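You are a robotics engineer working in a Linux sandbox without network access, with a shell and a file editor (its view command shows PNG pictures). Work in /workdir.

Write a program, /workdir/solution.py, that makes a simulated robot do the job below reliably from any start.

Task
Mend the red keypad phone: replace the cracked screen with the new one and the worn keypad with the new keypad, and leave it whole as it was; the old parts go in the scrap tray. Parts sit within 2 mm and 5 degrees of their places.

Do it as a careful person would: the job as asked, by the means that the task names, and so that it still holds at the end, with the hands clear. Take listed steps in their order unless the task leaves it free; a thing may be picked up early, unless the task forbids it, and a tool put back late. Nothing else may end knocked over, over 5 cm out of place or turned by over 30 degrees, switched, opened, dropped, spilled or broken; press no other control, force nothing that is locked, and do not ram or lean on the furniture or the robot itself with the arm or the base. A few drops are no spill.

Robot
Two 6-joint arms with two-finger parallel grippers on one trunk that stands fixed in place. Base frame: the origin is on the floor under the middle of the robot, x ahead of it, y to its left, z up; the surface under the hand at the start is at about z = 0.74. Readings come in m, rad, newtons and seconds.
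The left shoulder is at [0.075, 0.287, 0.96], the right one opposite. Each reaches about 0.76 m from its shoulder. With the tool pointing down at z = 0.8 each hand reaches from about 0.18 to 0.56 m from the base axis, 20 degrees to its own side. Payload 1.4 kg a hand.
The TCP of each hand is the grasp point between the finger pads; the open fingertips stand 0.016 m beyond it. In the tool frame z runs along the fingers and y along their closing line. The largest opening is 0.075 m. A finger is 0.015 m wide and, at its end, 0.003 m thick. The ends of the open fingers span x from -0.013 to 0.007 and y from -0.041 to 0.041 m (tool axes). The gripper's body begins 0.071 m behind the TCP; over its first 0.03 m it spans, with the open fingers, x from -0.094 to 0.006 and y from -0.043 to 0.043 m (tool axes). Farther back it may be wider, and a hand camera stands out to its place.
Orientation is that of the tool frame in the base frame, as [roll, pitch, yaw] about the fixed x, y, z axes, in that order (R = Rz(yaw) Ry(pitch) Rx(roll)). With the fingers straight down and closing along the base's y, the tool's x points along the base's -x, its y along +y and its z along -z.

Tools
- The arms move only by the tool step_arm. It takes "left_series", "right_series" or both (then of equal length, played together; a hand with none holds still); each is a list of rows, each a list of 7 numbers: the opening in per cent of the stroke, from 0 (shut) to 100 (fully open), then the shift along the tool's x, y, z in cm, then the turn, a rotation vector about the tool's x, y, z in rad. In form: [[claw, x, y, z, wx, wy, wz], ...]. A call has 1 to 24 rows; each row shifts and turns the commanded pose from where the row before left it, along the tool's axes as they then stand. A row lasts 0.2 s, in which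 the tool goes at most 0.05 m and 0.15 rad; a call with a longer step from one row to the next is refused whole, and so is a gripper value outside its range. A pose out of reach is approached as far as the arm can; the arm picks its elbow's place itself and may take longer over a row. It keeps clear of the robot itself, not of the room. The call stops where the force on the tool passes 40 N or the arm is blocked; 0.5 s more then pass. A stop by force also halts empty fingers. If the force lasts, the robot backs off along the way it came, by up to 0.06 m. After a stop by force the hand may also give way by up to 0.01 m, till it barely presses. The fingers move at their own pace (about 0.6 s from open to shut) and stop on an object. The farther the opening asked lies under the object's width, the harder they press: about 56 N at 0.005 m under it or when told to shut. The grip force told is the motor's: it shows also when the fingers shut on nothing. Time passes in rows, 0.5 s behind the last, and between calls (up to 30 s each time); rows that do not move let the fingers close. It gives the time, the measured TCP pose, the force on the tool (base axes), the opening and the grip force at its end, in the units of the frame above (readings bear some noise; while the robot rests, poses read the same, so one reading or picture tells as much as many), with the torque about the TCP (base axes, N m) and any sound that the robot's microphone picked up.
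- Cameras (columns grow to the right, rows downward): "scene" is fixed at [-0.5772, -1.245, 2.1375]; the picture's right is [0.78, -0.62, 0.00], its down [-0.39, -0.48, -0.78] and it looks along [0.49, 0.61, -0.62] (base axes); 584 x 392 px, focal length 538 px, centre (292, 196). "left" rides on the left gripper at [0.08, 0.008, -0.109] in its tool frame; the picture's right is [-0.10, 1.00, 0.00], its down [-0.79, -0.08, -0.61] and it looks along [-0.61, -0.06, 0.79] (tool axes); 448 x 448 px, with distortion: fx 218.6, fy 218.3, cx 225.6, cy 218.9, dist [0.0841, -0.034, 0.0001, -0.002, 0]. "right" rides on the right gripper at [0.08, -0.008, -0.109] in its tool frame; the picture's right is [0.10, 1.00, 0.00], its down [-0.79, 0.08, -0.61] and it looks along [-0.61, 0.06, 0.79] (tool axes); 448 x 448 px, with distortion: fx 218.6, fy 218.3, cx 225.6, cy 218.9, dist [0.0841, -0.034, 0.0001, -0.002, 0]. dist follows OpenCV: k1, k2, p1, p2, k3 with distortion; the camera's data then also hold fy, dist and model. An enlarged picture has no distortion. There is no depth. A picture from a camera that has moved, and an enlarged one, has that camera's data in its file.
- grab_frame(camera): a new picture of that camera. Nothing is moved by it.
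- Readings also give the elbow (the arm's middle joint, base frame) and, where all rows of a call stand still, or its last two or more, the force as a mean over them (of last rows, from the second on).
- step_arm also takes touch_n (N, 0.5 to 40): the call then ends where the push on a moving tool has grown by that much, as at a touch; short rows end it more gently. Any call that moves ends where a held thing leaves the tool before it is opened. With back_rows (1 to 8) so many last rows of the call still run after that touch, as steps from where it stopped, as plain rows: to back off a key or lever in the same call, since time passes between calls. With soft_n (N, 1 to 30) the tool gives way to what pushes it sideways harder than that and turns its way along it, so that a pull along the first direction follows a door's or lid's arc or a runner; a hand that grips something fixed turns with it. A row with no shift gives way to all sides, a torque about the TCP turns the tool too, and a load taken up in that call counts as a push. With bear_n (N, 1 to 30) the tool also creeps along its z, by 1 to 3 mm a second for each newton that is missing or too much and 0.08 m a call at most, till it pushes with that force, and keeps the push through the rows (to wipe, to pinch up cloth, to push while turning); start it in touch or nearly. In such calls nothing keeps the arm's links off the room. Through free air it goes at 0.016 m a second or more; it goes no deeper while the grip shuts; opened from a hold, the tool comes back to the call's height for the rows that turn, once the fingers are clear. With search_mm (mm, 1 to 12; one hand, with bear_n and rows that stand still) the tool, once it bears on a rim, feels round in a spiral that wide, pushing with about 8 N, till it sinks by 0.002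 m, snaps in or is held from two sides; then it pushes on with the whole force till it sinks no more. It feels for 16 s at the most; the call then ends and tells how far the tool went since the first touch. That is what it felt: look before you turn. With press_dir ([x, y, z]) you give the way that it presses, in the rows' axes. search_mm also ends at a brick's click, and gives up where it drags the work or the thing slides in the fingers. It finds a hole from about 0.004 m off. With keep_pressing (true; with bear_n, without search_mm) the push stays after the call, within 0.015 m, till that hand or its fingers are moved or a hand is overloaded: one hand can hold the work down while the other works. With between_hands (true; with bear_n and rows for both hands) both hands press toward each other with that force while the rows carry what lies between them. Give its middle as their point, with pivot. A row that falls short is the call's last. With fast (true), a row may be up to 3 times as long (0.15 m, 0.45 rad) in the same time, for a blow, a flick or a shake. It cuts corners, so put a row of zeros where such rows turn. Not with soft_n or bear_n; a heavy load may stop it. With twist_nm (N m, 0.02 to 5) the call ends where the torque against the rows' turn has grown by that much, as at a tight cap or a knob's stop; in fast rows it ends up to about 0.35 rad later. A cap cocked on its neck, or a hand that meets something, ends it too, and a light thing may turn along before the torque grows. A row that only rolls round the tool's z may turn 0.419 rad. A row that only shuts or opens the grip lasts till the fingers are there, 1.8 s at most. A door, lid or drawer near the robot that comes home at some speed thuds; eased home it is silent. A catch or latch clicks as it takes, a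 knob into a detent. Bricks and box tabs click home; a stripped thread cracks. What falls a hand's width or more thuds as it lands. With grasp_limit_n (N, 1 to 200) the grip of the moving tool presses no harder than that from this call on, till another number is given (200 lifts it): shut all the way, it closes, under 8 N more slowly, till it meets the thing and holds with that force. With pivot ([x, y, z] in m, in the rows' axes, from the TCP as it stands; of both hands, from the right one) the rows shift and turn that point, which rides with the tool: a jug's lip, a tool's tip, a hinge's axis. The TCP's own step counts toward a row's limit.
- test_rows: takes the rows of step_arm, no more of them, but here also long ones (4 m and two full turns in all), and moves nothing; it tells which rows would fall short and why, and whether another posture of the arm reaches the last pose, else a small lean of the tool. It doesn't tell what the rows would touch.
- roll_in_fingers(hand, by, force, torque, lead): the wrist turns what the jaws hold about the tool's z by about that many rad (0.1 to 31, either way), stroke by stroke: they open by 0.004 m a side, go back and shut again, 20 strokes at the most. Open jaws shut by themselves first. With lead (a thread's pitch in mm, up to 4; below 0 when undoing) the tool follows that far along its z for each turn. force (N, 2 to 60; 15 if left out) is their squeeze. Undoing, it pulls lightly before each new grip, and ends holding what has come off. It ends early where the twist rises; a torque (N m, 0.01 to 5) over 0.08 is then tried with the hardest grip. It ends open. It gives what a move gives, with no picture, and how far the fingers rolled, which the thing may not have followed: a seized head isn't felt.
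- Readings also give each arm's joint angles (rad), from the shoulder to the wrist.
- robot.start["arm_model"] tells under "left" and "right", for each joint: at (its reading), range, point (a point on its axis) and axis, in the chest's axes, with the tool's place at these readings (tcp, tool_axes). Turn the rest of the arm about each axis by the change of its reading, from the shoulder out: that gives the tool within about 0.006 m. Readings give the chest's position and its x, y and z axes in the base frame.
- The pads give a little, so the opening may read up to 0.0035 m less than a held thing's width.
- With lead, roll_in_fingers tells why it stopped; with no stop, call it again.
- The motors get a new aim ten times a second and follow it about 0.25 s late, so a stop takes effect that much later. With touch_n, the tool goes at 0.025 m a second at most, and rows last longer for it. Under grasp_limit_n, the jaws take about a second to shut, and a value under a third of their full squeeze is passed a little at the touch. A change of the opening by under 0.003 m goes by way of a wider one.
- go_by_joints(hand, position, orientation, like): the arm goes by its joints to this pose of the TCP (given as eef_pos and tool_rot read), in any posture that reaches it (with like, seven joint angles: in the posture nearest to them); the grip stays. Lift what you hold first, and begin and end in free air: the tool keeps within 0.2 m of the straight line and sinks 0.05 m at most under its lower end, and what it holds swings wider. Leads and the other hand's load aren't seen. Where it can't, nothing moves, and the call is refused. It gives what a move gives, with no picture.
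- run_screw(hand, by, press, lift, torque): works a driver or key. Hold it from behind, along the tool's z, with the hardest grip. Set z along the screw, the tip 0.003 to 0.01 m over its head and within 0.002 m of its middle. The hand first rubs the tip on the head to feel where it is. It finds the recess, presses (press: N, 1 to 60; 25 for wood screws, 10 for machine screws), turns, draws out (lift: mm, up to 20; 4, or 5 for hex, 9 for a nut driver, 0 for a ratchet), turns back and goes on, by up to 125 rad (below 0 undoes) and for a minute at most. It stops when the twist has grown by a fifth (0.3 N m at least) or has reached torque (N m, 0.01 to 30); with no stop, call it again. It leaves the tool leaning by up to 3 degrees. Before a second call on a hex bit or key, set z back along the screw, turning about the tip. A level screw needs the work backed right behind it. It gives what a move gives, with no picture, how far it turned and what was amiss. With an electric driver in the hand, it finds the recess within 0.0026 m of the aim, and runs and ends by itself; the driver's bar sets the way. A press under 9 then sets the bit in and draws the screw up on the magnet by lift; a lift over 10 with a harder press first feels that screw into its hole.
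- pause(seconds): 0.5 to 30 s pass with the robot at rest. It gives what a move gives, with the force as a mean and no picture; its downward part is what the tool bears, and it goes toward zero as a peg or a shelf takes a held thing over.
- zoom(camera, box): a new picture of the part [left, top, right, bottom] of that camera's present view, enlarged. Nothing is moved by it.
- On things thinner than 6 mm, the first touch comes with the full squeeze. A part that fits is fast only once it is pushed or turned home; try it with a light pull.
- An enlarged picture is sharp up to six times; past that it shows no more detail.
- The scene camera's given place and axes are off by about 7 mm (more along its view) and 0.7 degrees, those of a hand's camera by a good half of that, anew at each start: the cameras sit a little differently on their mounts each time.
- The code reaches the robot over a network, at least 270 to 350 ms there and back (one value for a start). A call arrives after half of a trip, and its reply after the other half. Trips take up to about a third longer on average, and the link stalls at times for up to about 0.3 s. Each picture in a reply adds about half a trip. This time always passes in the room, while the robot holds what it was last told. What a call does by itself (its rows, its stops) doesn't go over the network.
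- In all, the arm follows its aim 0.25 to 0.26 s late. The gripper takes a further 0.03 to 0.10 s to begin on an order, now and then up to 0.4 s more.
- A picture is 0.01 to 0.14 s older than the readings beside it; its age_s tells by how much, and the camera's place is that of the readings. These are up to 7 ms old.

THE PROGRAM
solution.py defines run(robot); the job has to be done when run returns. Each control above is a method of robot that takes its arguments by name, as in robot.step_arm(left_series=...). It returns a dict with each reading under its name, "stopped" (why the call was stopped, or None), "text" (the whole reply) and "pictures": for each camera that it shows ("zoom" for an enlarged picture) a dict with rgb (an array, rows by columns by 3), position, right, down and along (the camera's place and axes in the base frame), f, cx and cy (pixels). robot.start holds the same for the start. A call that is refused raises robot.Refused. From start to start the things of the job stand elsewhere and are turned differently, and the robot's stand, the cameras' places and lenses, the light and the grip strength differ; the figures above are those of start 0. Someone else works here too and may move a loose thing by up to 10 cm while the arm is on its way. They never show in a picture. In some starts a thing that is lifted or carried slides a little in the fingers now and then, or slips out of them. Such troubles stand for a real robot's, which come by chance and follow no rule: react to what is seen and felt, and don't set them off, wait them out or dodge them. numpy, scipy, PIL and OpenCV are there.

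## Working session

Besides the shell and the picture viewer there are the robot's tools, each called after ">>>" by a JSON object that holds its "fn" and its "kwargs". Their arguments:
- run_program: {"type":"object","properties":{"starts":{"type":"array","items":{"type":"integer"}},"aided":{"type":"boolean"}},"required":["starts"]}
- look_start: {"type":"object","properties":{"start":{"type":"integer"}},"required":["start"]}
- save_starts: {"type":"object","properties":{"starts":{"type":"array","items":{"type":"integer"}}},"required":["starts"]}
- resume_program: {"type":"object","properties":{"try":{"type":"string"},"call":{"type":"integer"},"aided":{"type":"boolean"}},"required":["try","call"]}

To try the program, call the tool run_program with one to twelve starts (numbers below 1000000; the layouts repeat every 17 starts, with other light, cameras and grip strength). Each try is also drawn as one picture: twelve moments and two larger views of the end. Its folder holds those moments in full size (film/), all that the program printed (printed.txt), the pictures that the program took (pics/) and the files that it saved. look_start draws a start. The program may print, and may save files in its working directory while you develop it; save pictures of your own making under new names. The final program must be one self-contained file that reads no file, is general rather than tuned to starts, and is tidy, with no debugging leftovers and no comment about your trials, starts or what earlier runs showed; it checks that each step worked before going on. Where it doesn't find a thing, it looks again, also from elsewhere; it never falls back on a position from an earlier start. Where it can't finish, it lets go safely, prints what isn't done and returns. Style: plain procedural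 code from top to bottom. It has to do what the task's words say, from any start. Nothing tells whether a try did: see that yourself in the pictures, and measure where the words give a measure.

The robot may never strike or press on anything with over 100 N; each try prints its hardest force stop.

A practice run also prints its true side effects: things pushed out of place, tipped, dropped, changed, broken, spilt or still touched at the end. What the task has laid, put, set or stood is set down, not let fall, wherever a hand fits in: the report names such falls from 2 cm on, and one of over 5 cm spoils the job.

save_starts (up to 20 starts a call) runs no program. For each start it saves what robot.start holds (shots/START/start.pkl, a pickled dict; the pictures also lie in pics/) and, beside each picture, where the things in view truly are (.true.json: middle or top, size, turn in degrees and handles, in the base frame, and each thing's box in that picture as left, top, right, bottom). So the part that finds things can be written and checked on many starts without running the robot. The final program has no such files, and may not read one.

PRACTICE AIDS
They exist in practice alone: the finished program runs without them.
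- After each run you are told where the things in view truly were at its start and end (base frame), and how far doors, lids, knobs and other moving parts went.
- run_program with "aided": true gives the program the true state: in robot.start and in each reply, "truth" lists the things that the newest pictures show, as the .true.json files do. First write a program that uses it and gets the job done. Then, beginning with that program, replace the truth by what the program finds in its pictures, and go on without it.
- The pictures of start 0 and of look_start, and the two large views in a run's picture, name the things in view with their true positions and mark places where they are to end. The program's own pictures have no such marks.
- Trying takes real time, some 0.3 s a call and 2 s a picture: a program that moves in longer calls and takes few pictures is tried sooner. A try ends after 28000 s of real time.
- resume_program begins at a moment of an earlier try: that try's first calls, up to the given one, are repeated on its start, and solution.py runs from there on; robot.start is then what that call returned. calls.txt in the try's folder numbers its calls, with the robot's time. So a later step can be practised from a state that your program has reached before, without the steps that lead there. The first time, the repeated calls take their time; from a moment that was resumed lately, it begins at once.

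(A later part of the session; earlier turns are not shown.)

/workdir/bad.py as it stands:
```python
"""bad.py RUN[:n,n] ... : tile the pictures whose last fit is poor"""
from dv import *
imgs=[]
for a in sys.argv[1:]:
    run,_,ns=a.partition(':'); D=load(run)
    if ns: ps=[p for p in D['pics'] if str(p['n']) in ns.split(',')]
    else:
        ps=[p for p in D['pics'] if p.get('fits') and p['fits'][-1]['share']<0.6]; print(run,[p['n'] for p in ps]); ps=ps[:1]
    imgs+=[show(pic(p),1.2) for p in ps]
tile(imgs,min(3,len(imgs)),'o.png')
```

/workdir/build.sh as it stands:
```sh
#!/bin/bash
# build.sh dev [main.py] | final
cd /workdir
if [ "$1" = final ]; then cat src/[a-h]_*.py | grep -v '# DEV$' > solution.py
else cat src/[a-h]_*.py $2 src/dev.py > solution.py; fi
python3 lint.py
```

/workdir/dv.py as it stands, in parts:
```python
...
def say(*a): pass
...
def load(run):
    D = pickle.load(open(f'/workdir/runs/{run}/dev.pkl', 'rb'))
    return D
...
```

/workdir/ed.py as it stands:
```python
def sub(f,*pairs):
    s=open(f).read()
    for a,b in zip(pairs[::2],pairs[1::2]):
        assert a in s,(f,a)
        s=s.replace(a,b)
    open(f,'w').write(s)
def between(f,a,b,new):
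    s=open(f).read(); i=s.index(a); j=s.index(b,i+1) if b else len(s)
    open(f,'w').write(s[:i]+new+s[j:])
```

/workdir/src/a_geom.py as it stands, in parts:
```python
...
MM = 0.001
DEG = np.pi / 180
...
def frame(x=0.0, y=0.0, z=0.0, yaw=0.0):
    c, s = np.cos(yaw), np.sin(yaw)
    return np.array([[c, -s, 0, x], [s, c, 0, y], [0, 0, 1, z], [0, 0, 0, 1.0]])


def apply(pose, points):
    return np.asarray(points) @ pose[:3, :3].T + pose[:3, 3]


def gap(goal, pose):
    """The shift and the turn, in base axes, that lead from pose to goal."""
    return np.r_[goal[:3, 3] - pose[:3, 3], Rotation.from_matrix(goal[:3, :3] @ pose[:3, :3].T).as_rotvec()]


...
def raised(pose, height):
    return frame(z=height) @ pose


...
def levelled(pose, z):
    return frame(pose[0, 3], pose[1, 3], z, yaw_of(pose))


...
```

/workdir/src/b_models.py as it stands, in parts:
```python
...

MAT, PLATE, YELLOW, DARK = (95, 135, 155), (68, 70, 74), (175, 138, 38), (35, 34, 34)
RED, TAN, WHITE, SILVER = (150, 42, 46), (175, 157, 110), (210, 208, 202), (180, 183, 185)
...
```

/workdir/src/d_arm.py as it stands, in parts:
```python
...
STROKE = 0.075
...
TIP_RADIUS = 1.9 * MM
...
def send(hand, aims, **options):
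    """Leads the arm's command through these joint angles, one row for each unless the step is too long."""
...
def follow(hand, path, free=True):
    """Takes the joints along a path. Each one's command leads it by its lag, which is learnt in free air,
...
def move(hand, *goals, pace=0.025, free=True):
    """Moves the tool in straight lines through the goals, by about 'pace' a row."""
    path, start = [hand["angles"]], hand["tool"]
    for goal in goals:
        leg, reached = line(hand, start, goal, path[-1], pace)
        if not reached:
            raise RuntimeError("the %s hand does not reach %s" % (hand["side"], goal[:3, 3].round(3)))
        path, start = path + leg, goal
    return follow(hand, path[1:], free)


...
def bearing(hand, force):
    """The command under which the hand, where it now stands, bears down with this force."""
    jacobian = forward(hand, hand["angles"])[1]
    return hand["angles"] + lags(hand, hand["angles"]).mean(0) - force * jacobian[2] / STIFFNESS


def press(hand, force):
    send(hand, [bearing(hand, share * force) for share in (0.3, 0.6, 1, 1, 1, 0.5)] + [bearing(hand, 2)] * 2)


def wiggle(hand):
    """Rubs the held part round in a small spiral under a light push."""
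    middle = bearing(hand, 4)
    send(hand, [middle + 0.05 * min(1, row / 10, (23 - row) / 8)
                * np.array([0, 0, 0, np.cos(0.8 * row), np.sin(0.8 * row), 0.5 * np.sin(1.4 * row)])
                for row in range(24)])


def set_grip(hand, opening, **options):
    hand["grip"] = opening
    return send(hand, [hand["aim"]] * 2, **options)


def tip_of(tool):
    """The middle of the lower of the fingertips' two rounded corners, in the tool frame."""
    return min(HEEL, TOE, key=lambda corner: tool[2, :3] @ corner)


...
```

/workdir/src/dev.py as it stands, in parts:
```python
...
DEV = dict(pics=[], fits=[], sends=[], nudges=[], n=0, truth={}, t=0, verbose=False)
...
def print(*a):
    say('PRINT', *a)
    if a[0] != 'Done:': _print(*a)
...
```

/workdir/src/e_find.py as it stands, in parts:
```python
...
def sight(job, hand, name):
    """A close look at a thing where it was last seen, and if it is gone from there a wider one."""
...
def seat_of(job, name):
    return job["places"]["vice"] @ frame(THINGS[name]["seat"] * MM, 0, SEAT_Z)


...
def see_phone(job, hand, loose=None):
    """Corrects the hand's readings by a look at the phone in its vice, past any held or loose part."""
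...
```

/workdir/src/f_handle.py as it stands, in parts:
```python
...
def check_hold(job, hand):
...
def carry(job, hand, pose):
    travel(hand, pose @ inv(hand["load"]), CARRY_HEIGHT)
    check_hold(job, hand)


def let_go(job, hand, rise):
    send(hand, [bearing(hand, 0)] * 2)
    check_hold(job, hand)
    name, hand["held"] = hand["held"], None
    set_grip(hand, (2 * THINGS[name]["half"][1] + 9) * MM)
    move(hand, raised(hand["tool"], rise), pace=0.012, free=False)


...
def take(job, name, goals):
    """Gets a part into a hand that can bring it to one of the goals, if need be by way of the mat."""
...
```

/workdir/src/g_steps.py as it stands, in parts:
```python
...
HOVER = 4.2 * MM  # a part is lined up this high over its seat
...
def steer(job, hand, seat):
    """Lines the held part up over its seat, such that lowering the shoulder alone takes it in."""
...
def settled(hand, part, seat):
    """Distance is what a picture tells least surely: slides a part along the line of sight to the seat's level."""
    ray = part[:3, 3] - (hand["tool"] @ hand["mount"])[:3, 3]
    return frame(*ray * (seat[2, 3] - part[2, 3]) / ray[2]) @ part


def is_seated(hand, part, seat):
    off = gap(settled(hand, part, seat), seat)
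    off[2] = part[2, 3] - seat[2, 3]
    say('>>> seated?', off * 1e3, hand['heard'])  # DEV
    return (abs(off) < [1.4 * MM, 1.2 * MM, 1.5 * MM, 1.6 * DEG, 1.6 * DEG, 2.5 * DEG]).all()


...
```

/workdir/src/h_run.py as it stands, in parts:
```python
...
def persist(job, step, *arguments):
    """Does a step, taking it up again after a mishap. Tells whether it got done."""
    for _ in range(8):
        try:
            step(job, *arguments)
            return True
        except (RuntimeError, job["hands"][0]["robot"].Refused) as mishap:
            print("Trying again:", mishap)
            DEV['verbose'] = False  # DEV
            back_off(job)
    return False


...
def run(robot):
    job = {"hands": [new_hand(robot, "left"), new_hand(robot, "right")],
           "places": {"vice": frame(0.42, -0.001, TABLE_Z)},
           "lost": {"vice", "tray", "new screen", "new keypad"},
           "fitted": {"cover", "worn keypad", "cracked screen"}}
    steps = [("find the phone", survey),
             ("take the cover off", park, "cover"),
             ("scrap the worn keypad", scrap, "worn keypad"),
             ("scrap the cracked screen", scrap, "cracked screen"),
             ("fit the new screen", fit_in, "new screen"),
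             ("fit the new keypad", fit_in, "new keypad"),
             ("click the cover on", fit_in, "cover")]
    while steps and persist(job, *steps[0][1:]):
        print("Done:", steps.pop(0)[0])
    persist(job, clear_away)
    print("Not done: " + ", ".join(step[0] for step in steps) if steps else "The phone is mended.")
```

```bash
cd /workdir && sed -i '/unused local/d' lint.py; sed -n '/Done: fit the new keypad/,$p' runs/016_start14/log.txt | grep -v "held\|sight\|phone" | cut -c1-150 | sed -n '5,30p'; sed -n '/Done: fit the new keypad/,$p' runs/016_start14/log.txt | grep "seated\|REPLY\|PRINT" | cut -c1-120 | sed -n '7,30p'; echo; grep "seated\|REPLY\|PRINT" runs/016_start8/log.txt | cut -c1-120 | sed -n '6,32p'
```

```text
[147 279s]    miss [-0.9  0.2 -1.1 -1.2  4.3  0.9]
[149 281s]    miss [ 0.1 -0.6  1.  -4.   0.1  1.5]
[151 284s]    miss [ 0.2 -0.6  0.9 -3.4 -0.1  1.1]
[153 286s]    miss [-0.1  0.  -0.2 -1.7  2.1 -0.8]
[156 292s] picked cover 0.047
[160 300s]    miss [  0.2  -1.1  -0.5  -5.8 -19.2   1.9]
[162 302s]    miss [  0.1  -0.4  -0.3  -4.1 -16.9  -5. ]
[164 305s]    miss [  0.2  -0.5  -0.   -5.  -17.3  -5.8]
[165 308s]    send left 8 heel [351.2 -38.1 775.2] lag [  2.9  14.8  12.7 -17.2  -7.8   7.2] F [0.6, -1.5, 1.0] op 0.047 30.5
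[166 308s] >>> seated? [ 0.4  0.4  0.8  3.7 19.5  7.4] 
[167 312s]    send left 8 heel [352.  -36.8 774.3] lag [ 1.2  1.7  6.7 -4.7 -1.2  0.6] F [0.7, -0.6, 1.0] op 0.047 31.0
[168 312s] >>> seated? [-0.4  0.5  0.   4.9 19.9  5.4] 
[169 318s]    send left 24 heel [351.6 -37.7 773.7] lag [-0.5 12.2 14.1 -5.9  1.3 -0.6] F [0.0, -1.1, 2.3] op 0.047 31.0
[170 321s] REPLY step_arm ['heard: snap'] None
[170 321s]    send left 8 heel [352.2 -37.9 772.8] lag [ 0.5 -0.3  9.9 -4.4  2.8  0.4] F [-2.4, 2.4, 1.1] op 0.047 30.5
[171 321s] >>> seated? [-0.7  0.1 -1.   4.  12.6  6.2] heard: snap
[172 327s]    send left 24 heel [351.3 -38.8 773.1] lag [-1.9 12.4 15.8 -8.2  2.6 -0.7] F [1.1, -0.6, 2.2] op 0.047 30.3
[173 330s]    send left 8 heel [351.4 -38.9 773.3] lag [-0.6  1.8 10.5 -8.   2.   0.7] F [0.6, -1.6, 2.4] op 0.047 30.4
[174 330s] >>> seated? [-0.8  0.2 -0.7  6.7 17.6  6.7] heard: snap
[175 336s]    send left 24 heel [351.2 -38.3 773.2] lag [-1.  12.  15.8 -8.3  2.6  0.6] F [0.2, -0.9, 1.9] op 0.047 30.5
[175 336s] PRINT Trying again: the cover does not go into its seat
[176 339s] REPLY step_arm ['heard: pop'] None
[180 344s]    miss [  2.   -1.4   1.8  -4.9 -17.9  10.5]
[182 347s]    miss [ 0.9 -1.  -0.7 -7.7 -4.8 -3. ]
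[184 350s]    miss [ -0.4   0.6  -2.4 -16.5 -17.9  -5.3]
[186 352s]    miss [ 0.3 -0.4 -0.4  8.6  0.5 -4.6]
[175 336s] PRINT Trying again: the cover does not go into its seat
[176 339s] REPLY step_arm ['heard: pop'] None
[188 356s] >>> seated? [  0.1   0.4   0.5 -13.9  -1.6   6.7] 
[190 359s] >>> seated? [  0.1   0.4   0.5 -12.2  -1.7   5.4] 
[192 368s] REPLY step_arm ['heard: snap'] None
[193 368s] >>> seated? [-0.4 -0.  -1.  -2.8  0.8  4.7] heard: snap
[196 377s] >>> seated? [-0.5 -0.  -1.1  6.1  2.2  4.6] heard: snap
[197 383s] PRINT Trying again: the cover does not go into its seat
[198 386s] REPLY step_arm ['heard: pop'] None
[214 408s] >>> seated? [-0.2  0.1  0.2  1.7 17.3  1.9] 
[215 411s] REPLY step_arm ['heard: snap'] None
[216 411s] >>> seated? [-0.9  0.2 -0.6  2.1 16.2  0.7] heard: snap
[219 420s] >>> seated? [-0.9  0.2 -0.7  5.6 17.3  1.6] heard: snap
[222 429s] >>> seated? [-0.9  0.2 -0.8  6.  14.8  0.4] heard: snap
[223 436s] PRINT Trying again: the cover does not go into its seat
[224 438s] REPLY step_arm ['heard: pop'] None
[246 469s] >>> seated? [-0.   0.2  0.2  9.5 13.2 -3.6] 
[247 473s] REPLY step_arm ['heard: snap, pop'] None
[248 473s] >>> seated? [-1.2  0.2 -0.6 10.7 21.3 -2.7] heard: snap, pop
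[251 482s] >>> seated? [-1.3  0.2 -0.5 10.8 26.5 -2.3] heard: snap, pop
[254 491s] >>> seated? [-1.3  0.2 -0.5 10.7 25.2 -2.3] heard: snap, pop
[255 498s] PRINT Trying again: the cover does not go into its seat
[287 549s] PRINT Trying again: the cover does not line up with its seat
[290 553s] PRINT Trying again: the phone cannot be made out

[105 195s] >>> seated? [ 0.9 -0.1  0.5 -1.7 -1.3  1.2] 
[107 198s] >>> seated? [ 0.8  0.   0.4 -2.5 -1.2  2.3] 
[112 204s] >>> seated? [-0.   0.   0.3  0.9  2.7  4.8] 
[112 204s] PRINT Done: fit the new screen
[145 259s] >>> seated? [ 0.9  0.1  0.8 -4.9 -2.   0.1] 
[147 262s] >>> seated? [ 0.9  0.2  0.8 -4.7 -4.4  0.5] 
[152 268s] >>> seated? [ 4.8  2.3  2.6 -2.7 -9.2 -0.7] 
[152 268s] PRINT Trying again: the new keypad does not sit right
[175 310s] >>> seated? [ 0.6  0.2  1.2  5.6  0.9 -0.7] 
[177 313s] >>> seated? [ 0.7  0.2  1.1  4.8  0.5 -1.3] 
[182 319s] >>> seated? [  0.3   0.2   0.8  -3.3 -13.6  -0.9] 
[182 319s] PRINT Done: fit the new keypad
[203 355s] >>> seated? [ 4.4 -0.8  3.4 -0.5 13.8 -0.6] 
[204 358s] REPLY step_arm ['heard: snap'] None
[205 358s] >>> seated? [-0.9  0.3 -1.   7.2  8.2  2.1] heard: snap
[208 367s] >>> seated? [-0.9  0.3 -0.9  7.5  7.5  2.8] heard: snap
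[211 376s] >>> seated? [-0.9  0.3 -0.9  7.6  6.7  2.4] heard: snap
[212 382s] PRINT Trying again: the cover does not go into its seat
[213 385s] REPLY step_arm ['heard: pop'] None
[222 399s] REPLY step_arm ['heard: snap'] None
[223 399s] >>> seated? [-0.9  0.3 -0.9  7.2  8.4  0.7] heard: snap
[225 402s] >>> seated? [-0.9  0.4 -0.9  7.7  8.8  2.1] heard: snap
[228 411s] >>> seated? [-0.9  0.3 -0.9  7.4  7.6  1.2] heard: snap
[231 420s] >>> seated? [-0.8  0.3 -0.8  7.7  8.4  1.8] heard: snap
[232 426s] PRINT Trying again: the cover does not go into its seat
[233 429s] REPLY step_arm ['heard: pop'] None
[242 443s] REPLY step_arm ['heard: snap'] None
```

```bash
cd /workdir && grep -A14 "^\[144 " runs/016_start8/log.txt | cut -c1-150 | head -16; grep "^\[24[5-7] .*send" runs/016_start14/log.txt | cut -c1-150; python3 - <<'E'
from dv import *
D=load('016_start8')
for p in D['pics']:
    if p['n'] in (6,145,147,152,182,203,205): print(p['n'],{k:p['truth'][k]['centre'] for k in ('new keypad','worn keypad','red front cover') if k in p['truth']})
print(D['pics'][-1]['truth']['new keypad'])
E
python3 bad.py 016_start8:147,152,205
```

```text
[144 259s]    send right 8 heel [483.   55.9 775.2] lag [  3.2  15.  -10.7  -2.2   6.2  -7.4] F [-5.0, -3.6, 0.6] op 0.0348 26.4
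[145 259s] held new keypad 0.96 [-0.1 -0.   0.  -0.1  0.   0.1]
[145 259s] phone 0.96 [ 0.4 -0.2  0.1 -0.7  0.  -0.8]
[145 259s] >>> seated? [ 0.9  0.1  0.8 -4.9 -2.   0.1] 
[146 262s]    send right 8 heel [482.9  55.9 774.9] lag [ 1.5  8.   0.8  7.  -5.3 -0.5] F [-6.2, -7.1, 0.1] op 0.0348 26.2
[147 262s] held new keypad 0.96 [-0.   0.   0.   0.2 -2.5  0.1]
[147 262s] phone 0.95 [ 0.3 -0.3 -0.1  0.5  0.9 -0.9]
[147 262s] >>> seated? [ 0.9  0.2  0.8 -4.7 -4.4  0.5] 
[148 264s]    send right 2 heel [485.1  57.9 778.2] lag [ 1.3 -5.3  5.4 -2.4 -1.1 -1.1] F [-4.7, -5.3, -0.8] op 0.0348 26.6
[149 266s]    send right 2 heel [485.2  58.2 778.3] lag [ 0.8 -5.   5.  -1.1 -1.9 -2.2] F [-4.5, -4.0, -0.2] op 0.049 0.1
[150 268s]    send right 8 heel [484.9  58.3 794.6] lag [  0.5 -23.4 -14.4   8.8  -0.9  -0.5] F [-1.7, -2.6, -1.6] op 0.049 0.0
[151 268s] phone 0.84 [ 0.5  0.6  0.9  3.2 -0.4  1.4]
[152 268s] sight new keypad 0.99 [-0.6  0.1 -1.3 -4.5  2.1 -0.2]
[152 268s] >>> seated? [ 4.8  2.3  2.6 -2.7 -9.2 -0.7] 
[152 268s] PRINT Trying again: the new keypad does not sit right
[245 469s]    send left 8 heel [350.9 -38.2 774. ] lag [ 2.2 16.3 -3.4  7.4 10.3  9.1] F [-2.4, 1.5, 1.1] op 0.047 30.9
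[247 473s]    send left 8 heel [351.1 -38.1 773.1] lag [0.1 5.8 5.5 2.5 3.9 1.3] F [-0.5, 0.4, 1.3] op 0.047 30.6
6 {'new keypad': [0.476, -0.11, 0.757], 'worn keypad': [0.48, 0.06, 0.773], 'red front cover': [0.505, 0.06, 0.773]}
145 {'new keypad': [0.48, 0.06, 0.774], 'worn keypad': [0.512, 0.372, 0.748], 'red front cover': [0.493, 0.163, 0.744]}
147 {'new keypad': [0.48, 0.06, 0.773], 'worn keypad': [0.512, 0.372, 0.748], 'red front cover': [0.493, 0.163, 0.744]}
152 {'new keypad': [0.482, 0.062, 0.775], 'worn keypad': [0.512, 0.372, 0.748], 'red front cover': [0.493, 0.163, 0.744]}
182 {'new keypad': [0.48, 0.06, 0.773], 'worn keypad': [0.512, 0.372, 0.748], 'red front cover': [0.493, 0.163, 0.744]}
203 {'new keypad': [0.48, 0.06, 0.773], 'worn keypad': [0.512, 0.372, 0.748], 'red front cover': [0.506, 0.059, 0.778]}
205 {'new keypad': [0.48, 0.06, 0.773], 'worn keypad': [0.512, 0.372, 0.748], 'red front cover': [0.505, 0.06, 0.773]}
{'name': 'new keypad', 'centre': [0.48, 0.06, 0.773], 'size': [0.04, 0.049, 0.008], 'yaw': -90.0, 'tilt': 0, 'foot_top_z': [0.769, 0.778]}
```

View /workdir/o.png

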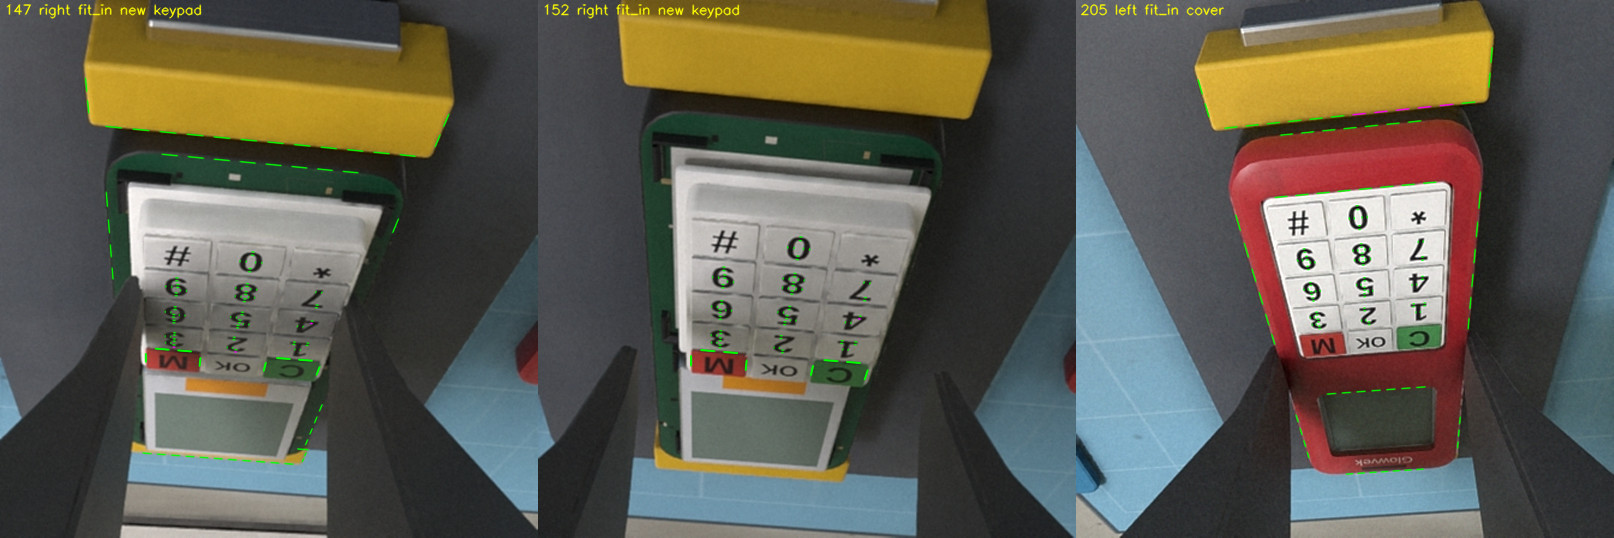

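```bash
cd /workdir
cat > e1.py <<'E'
from ed import *
sub('src/b_models.py','MAT, PLATE, YELLOW, DARK = (95, 135, 155), (68, 70, 74), (175, 138, 38), (35, 34, 34)','MAT, PLATE, YELLOW = (95, 135, 155), (68, 70, 74), (175, 138, 38)')
sub('src/f_handle.py','''    send(hand, [bearing(hand, 0)] * 2)
''','')
between('src/d_arm.py','def press(','def wiggle','''def press(hand, force):
    send(hand, [bearing(hand, share * force) for share in (0.25, 0.5, 0.75, 1, 1, 1, 1, 0.6, 0.3)])


''')
sub('src/d_arm.py','middle = bearing(hand, 4)','middle = bearing(hand, 3.5)')
between('src/g_steps.py','def is_seated',None,'''def is_seated(hand, part, seat, slack=1.0):
    off = gap(settled(hand, part, seat), seat)
    off[2] = part[2, 3] - seat[2, 3]
    say('>>> seated?', off * 1e3, hand['heard'])  # DEV
    return (abs(off) / slack < [1.4 * MM, 1.2 * MM, 1.5 * MM, 1.6 * DEG, 1.6 * DEG, 2.5 * DEG]).all()


def lay_in(job, name):
    """Sets a part into its seat and lets go of it. Returns the hand that did it."""
    seat = seat_of(job, name)
    hand, _ = take(job, name, [seat])
    hand["heard"] = ""
    carry(job, hand, raised(seat, 0.016))
    see_phone(job, hand)
    move(hand, raised(seat, HOVER + MM) @ inv(hand["load"]), pace=0.008)
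    check_hold(job, hand)
    drop = steer(job, hand, seat)
    DEV['verbose'] = True  # DEV
    follow(hand, [hand["angles"] + (0, share * drop, 0, 0, 0, 0) for share in (0.25, 0.5, 0.75, 1)], free=False)
    for wiggles in range(3):
        if wiggles:
            wiggle(hand)
        check_hold(job, hand)
        see_phone(job, hand)
        if has_snapped(hand) or is_seated(hand, hand["tool"] @ hand["load"], seat):
            let_go(job, hand, 0.016)
            return hand
    raise RuntimeError("the %s does not go into its seat" % name)


def inspect(job, hand, name, slack):
    seat = seat_of(job, name)
    see_phone(job, hand, name)
    pose = sight(job, hand, name)
    if not is_seated(hand, pose, seat, slack):
        raise RuntimeError("the %s does not sit right" % name)
    job["places"][name] = levelled(settled(hand, pose, seat), seat[2, 3])


def fit_in(job, name):
    inspect(job, lay_in(job, name), name, 1.0)
    job["fitted"].add(name)


def has_snapped(hand):
    return "snap" in hand["heard"]


def push_home(job, hand):
    """Pushes the laid-on cover down with the fingertips, on the bar between its two windows."""
    spot = apply(seat_of(job, "cover"), np.array([3, 0, 8]) * MM) + (0, 0, TIP_RADIUS)
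    set_grip(hand, 0.016)
    for height in (5 * MM, -2 * MM):
        see_phone(job, hand, "cover")
        tip = apply(hand["tool"], tip_of(hand["tool"]))
        move(hand, raised(frame(*(spot - tip)) @ hand["tool"], height), pace=0.006, free=height > 0)
    for force in (12, 18, 26):
        see_phone(job, hand, "cover")
        miss = spot - apply(hand["tool"], tip_of(hand["tool"]))
        say('push', force, miss * 1e3)  # DEV
        if norm(miss) > 5 * MM:
            break
        press(hand, force)
        if has_snapped(hand):
            break
    move(hand, raised(hand["tool"], 0.016), pace=0.01, free=False)
    set_grip(hand, STROKE)


def close_up(job):
    hand = lay_in(job, "cover")
    for _ in range(3):
        inspect(job, hand, "cover", 1.4)
        if has_snapped(hand):
            return
        push_home(job, hand)
    raise RuntimeError("the cover does not click on")


''')
sub('src/h_run.py','fit_in, "cover")]','close_up)]','''            step(job, *arguments)
''','''            DEV['verbose'] = False  # DEV
            step(job, *arguments)
''')
sub('src/d_arm.py','goal[:3, 3].round(3)))','goal[:3, 3].round(3).tolist()))')
E
python3 e1.py; ./build.sh dev; sed -n '/not where it was/,$p' runs/016_start14/log.txt | head -5; python3 - <<'E'
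from dv import *
D=load('016_start14')
for s in D['sends'][-9:]: print(s['n'],s['side'],s['tool'][:3,3].round(3),s['angles'])
E
```

```text
[334 623s] PRINT Trying again: the cover is not where it was
[335 628s] PRINT Trying again: the left hand does not reach [0.3 0.3 0.9]
[336 630s] PRINT Trying again: the left hand does not reach [0.3 0.3 0.9]
[337 632s] PRINT Trying again: the left hand does not reach [0.3 0.3 0.9]
[338 634s] PRINT Trying again: the left hand does not reach [0.3 0.3 0.9]
331 left [0.35 0.07 0.76] [0.65 0.06 1.91 0.74 1.59 0.63]
332 left [0.35 0.07 0.79] [0.65 0.05 1.8  0.86 1.59 0.63]
335 left [0.35 0.06 0.81] [0.65 0.05 1.74 0.9  1.59 0.63]
336 left [0.35 0.06 0.81] [0.65 0.05 1.72 0.92 1.59 0.63]
337 left [0.35 0.06 0.81] [0.65 0.05 1.72 0.92 1.59 0.63]
338 left [0.35 0.06 0.82] [0.64 0.05 1.7  0.93 1.59 0.63]
339 left [0.35 0.06 0.82] [0.65 0.05 1.69 0.94 1.59 0.63]
340 left [0.35 0.06 0.82] [0.65 0.05 1.68 0.95 1.59 0.63]
341 left [0.35 0.06 0.82] [0.64 0.05 1.67 0.96 1.59 0.63]
```

```bash
cd /workdir && wc -l src/*.py && cat build.sh
```

```text
   64 src/a_geom.py
  139 src/b_models.py
  199 src/c_vision.py
  253 src/d_arm.py
   63 src/dev.py
  184 src/e_find.py
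  137 src/f_handle.py
  141 src/g_steps.py
   48 src/h_run.py
 1228 total
#!/bin/bash
# build.sh dev [main.py] | final
cd /workdir
if [ "$1" = final ]; then cat src/[a-h]_*.py | grep -v '# DEV$' > solution.py
else cat src/[a-h]_*.py $2 src/dev.py > solution.py; fi
python3 lint.py
```

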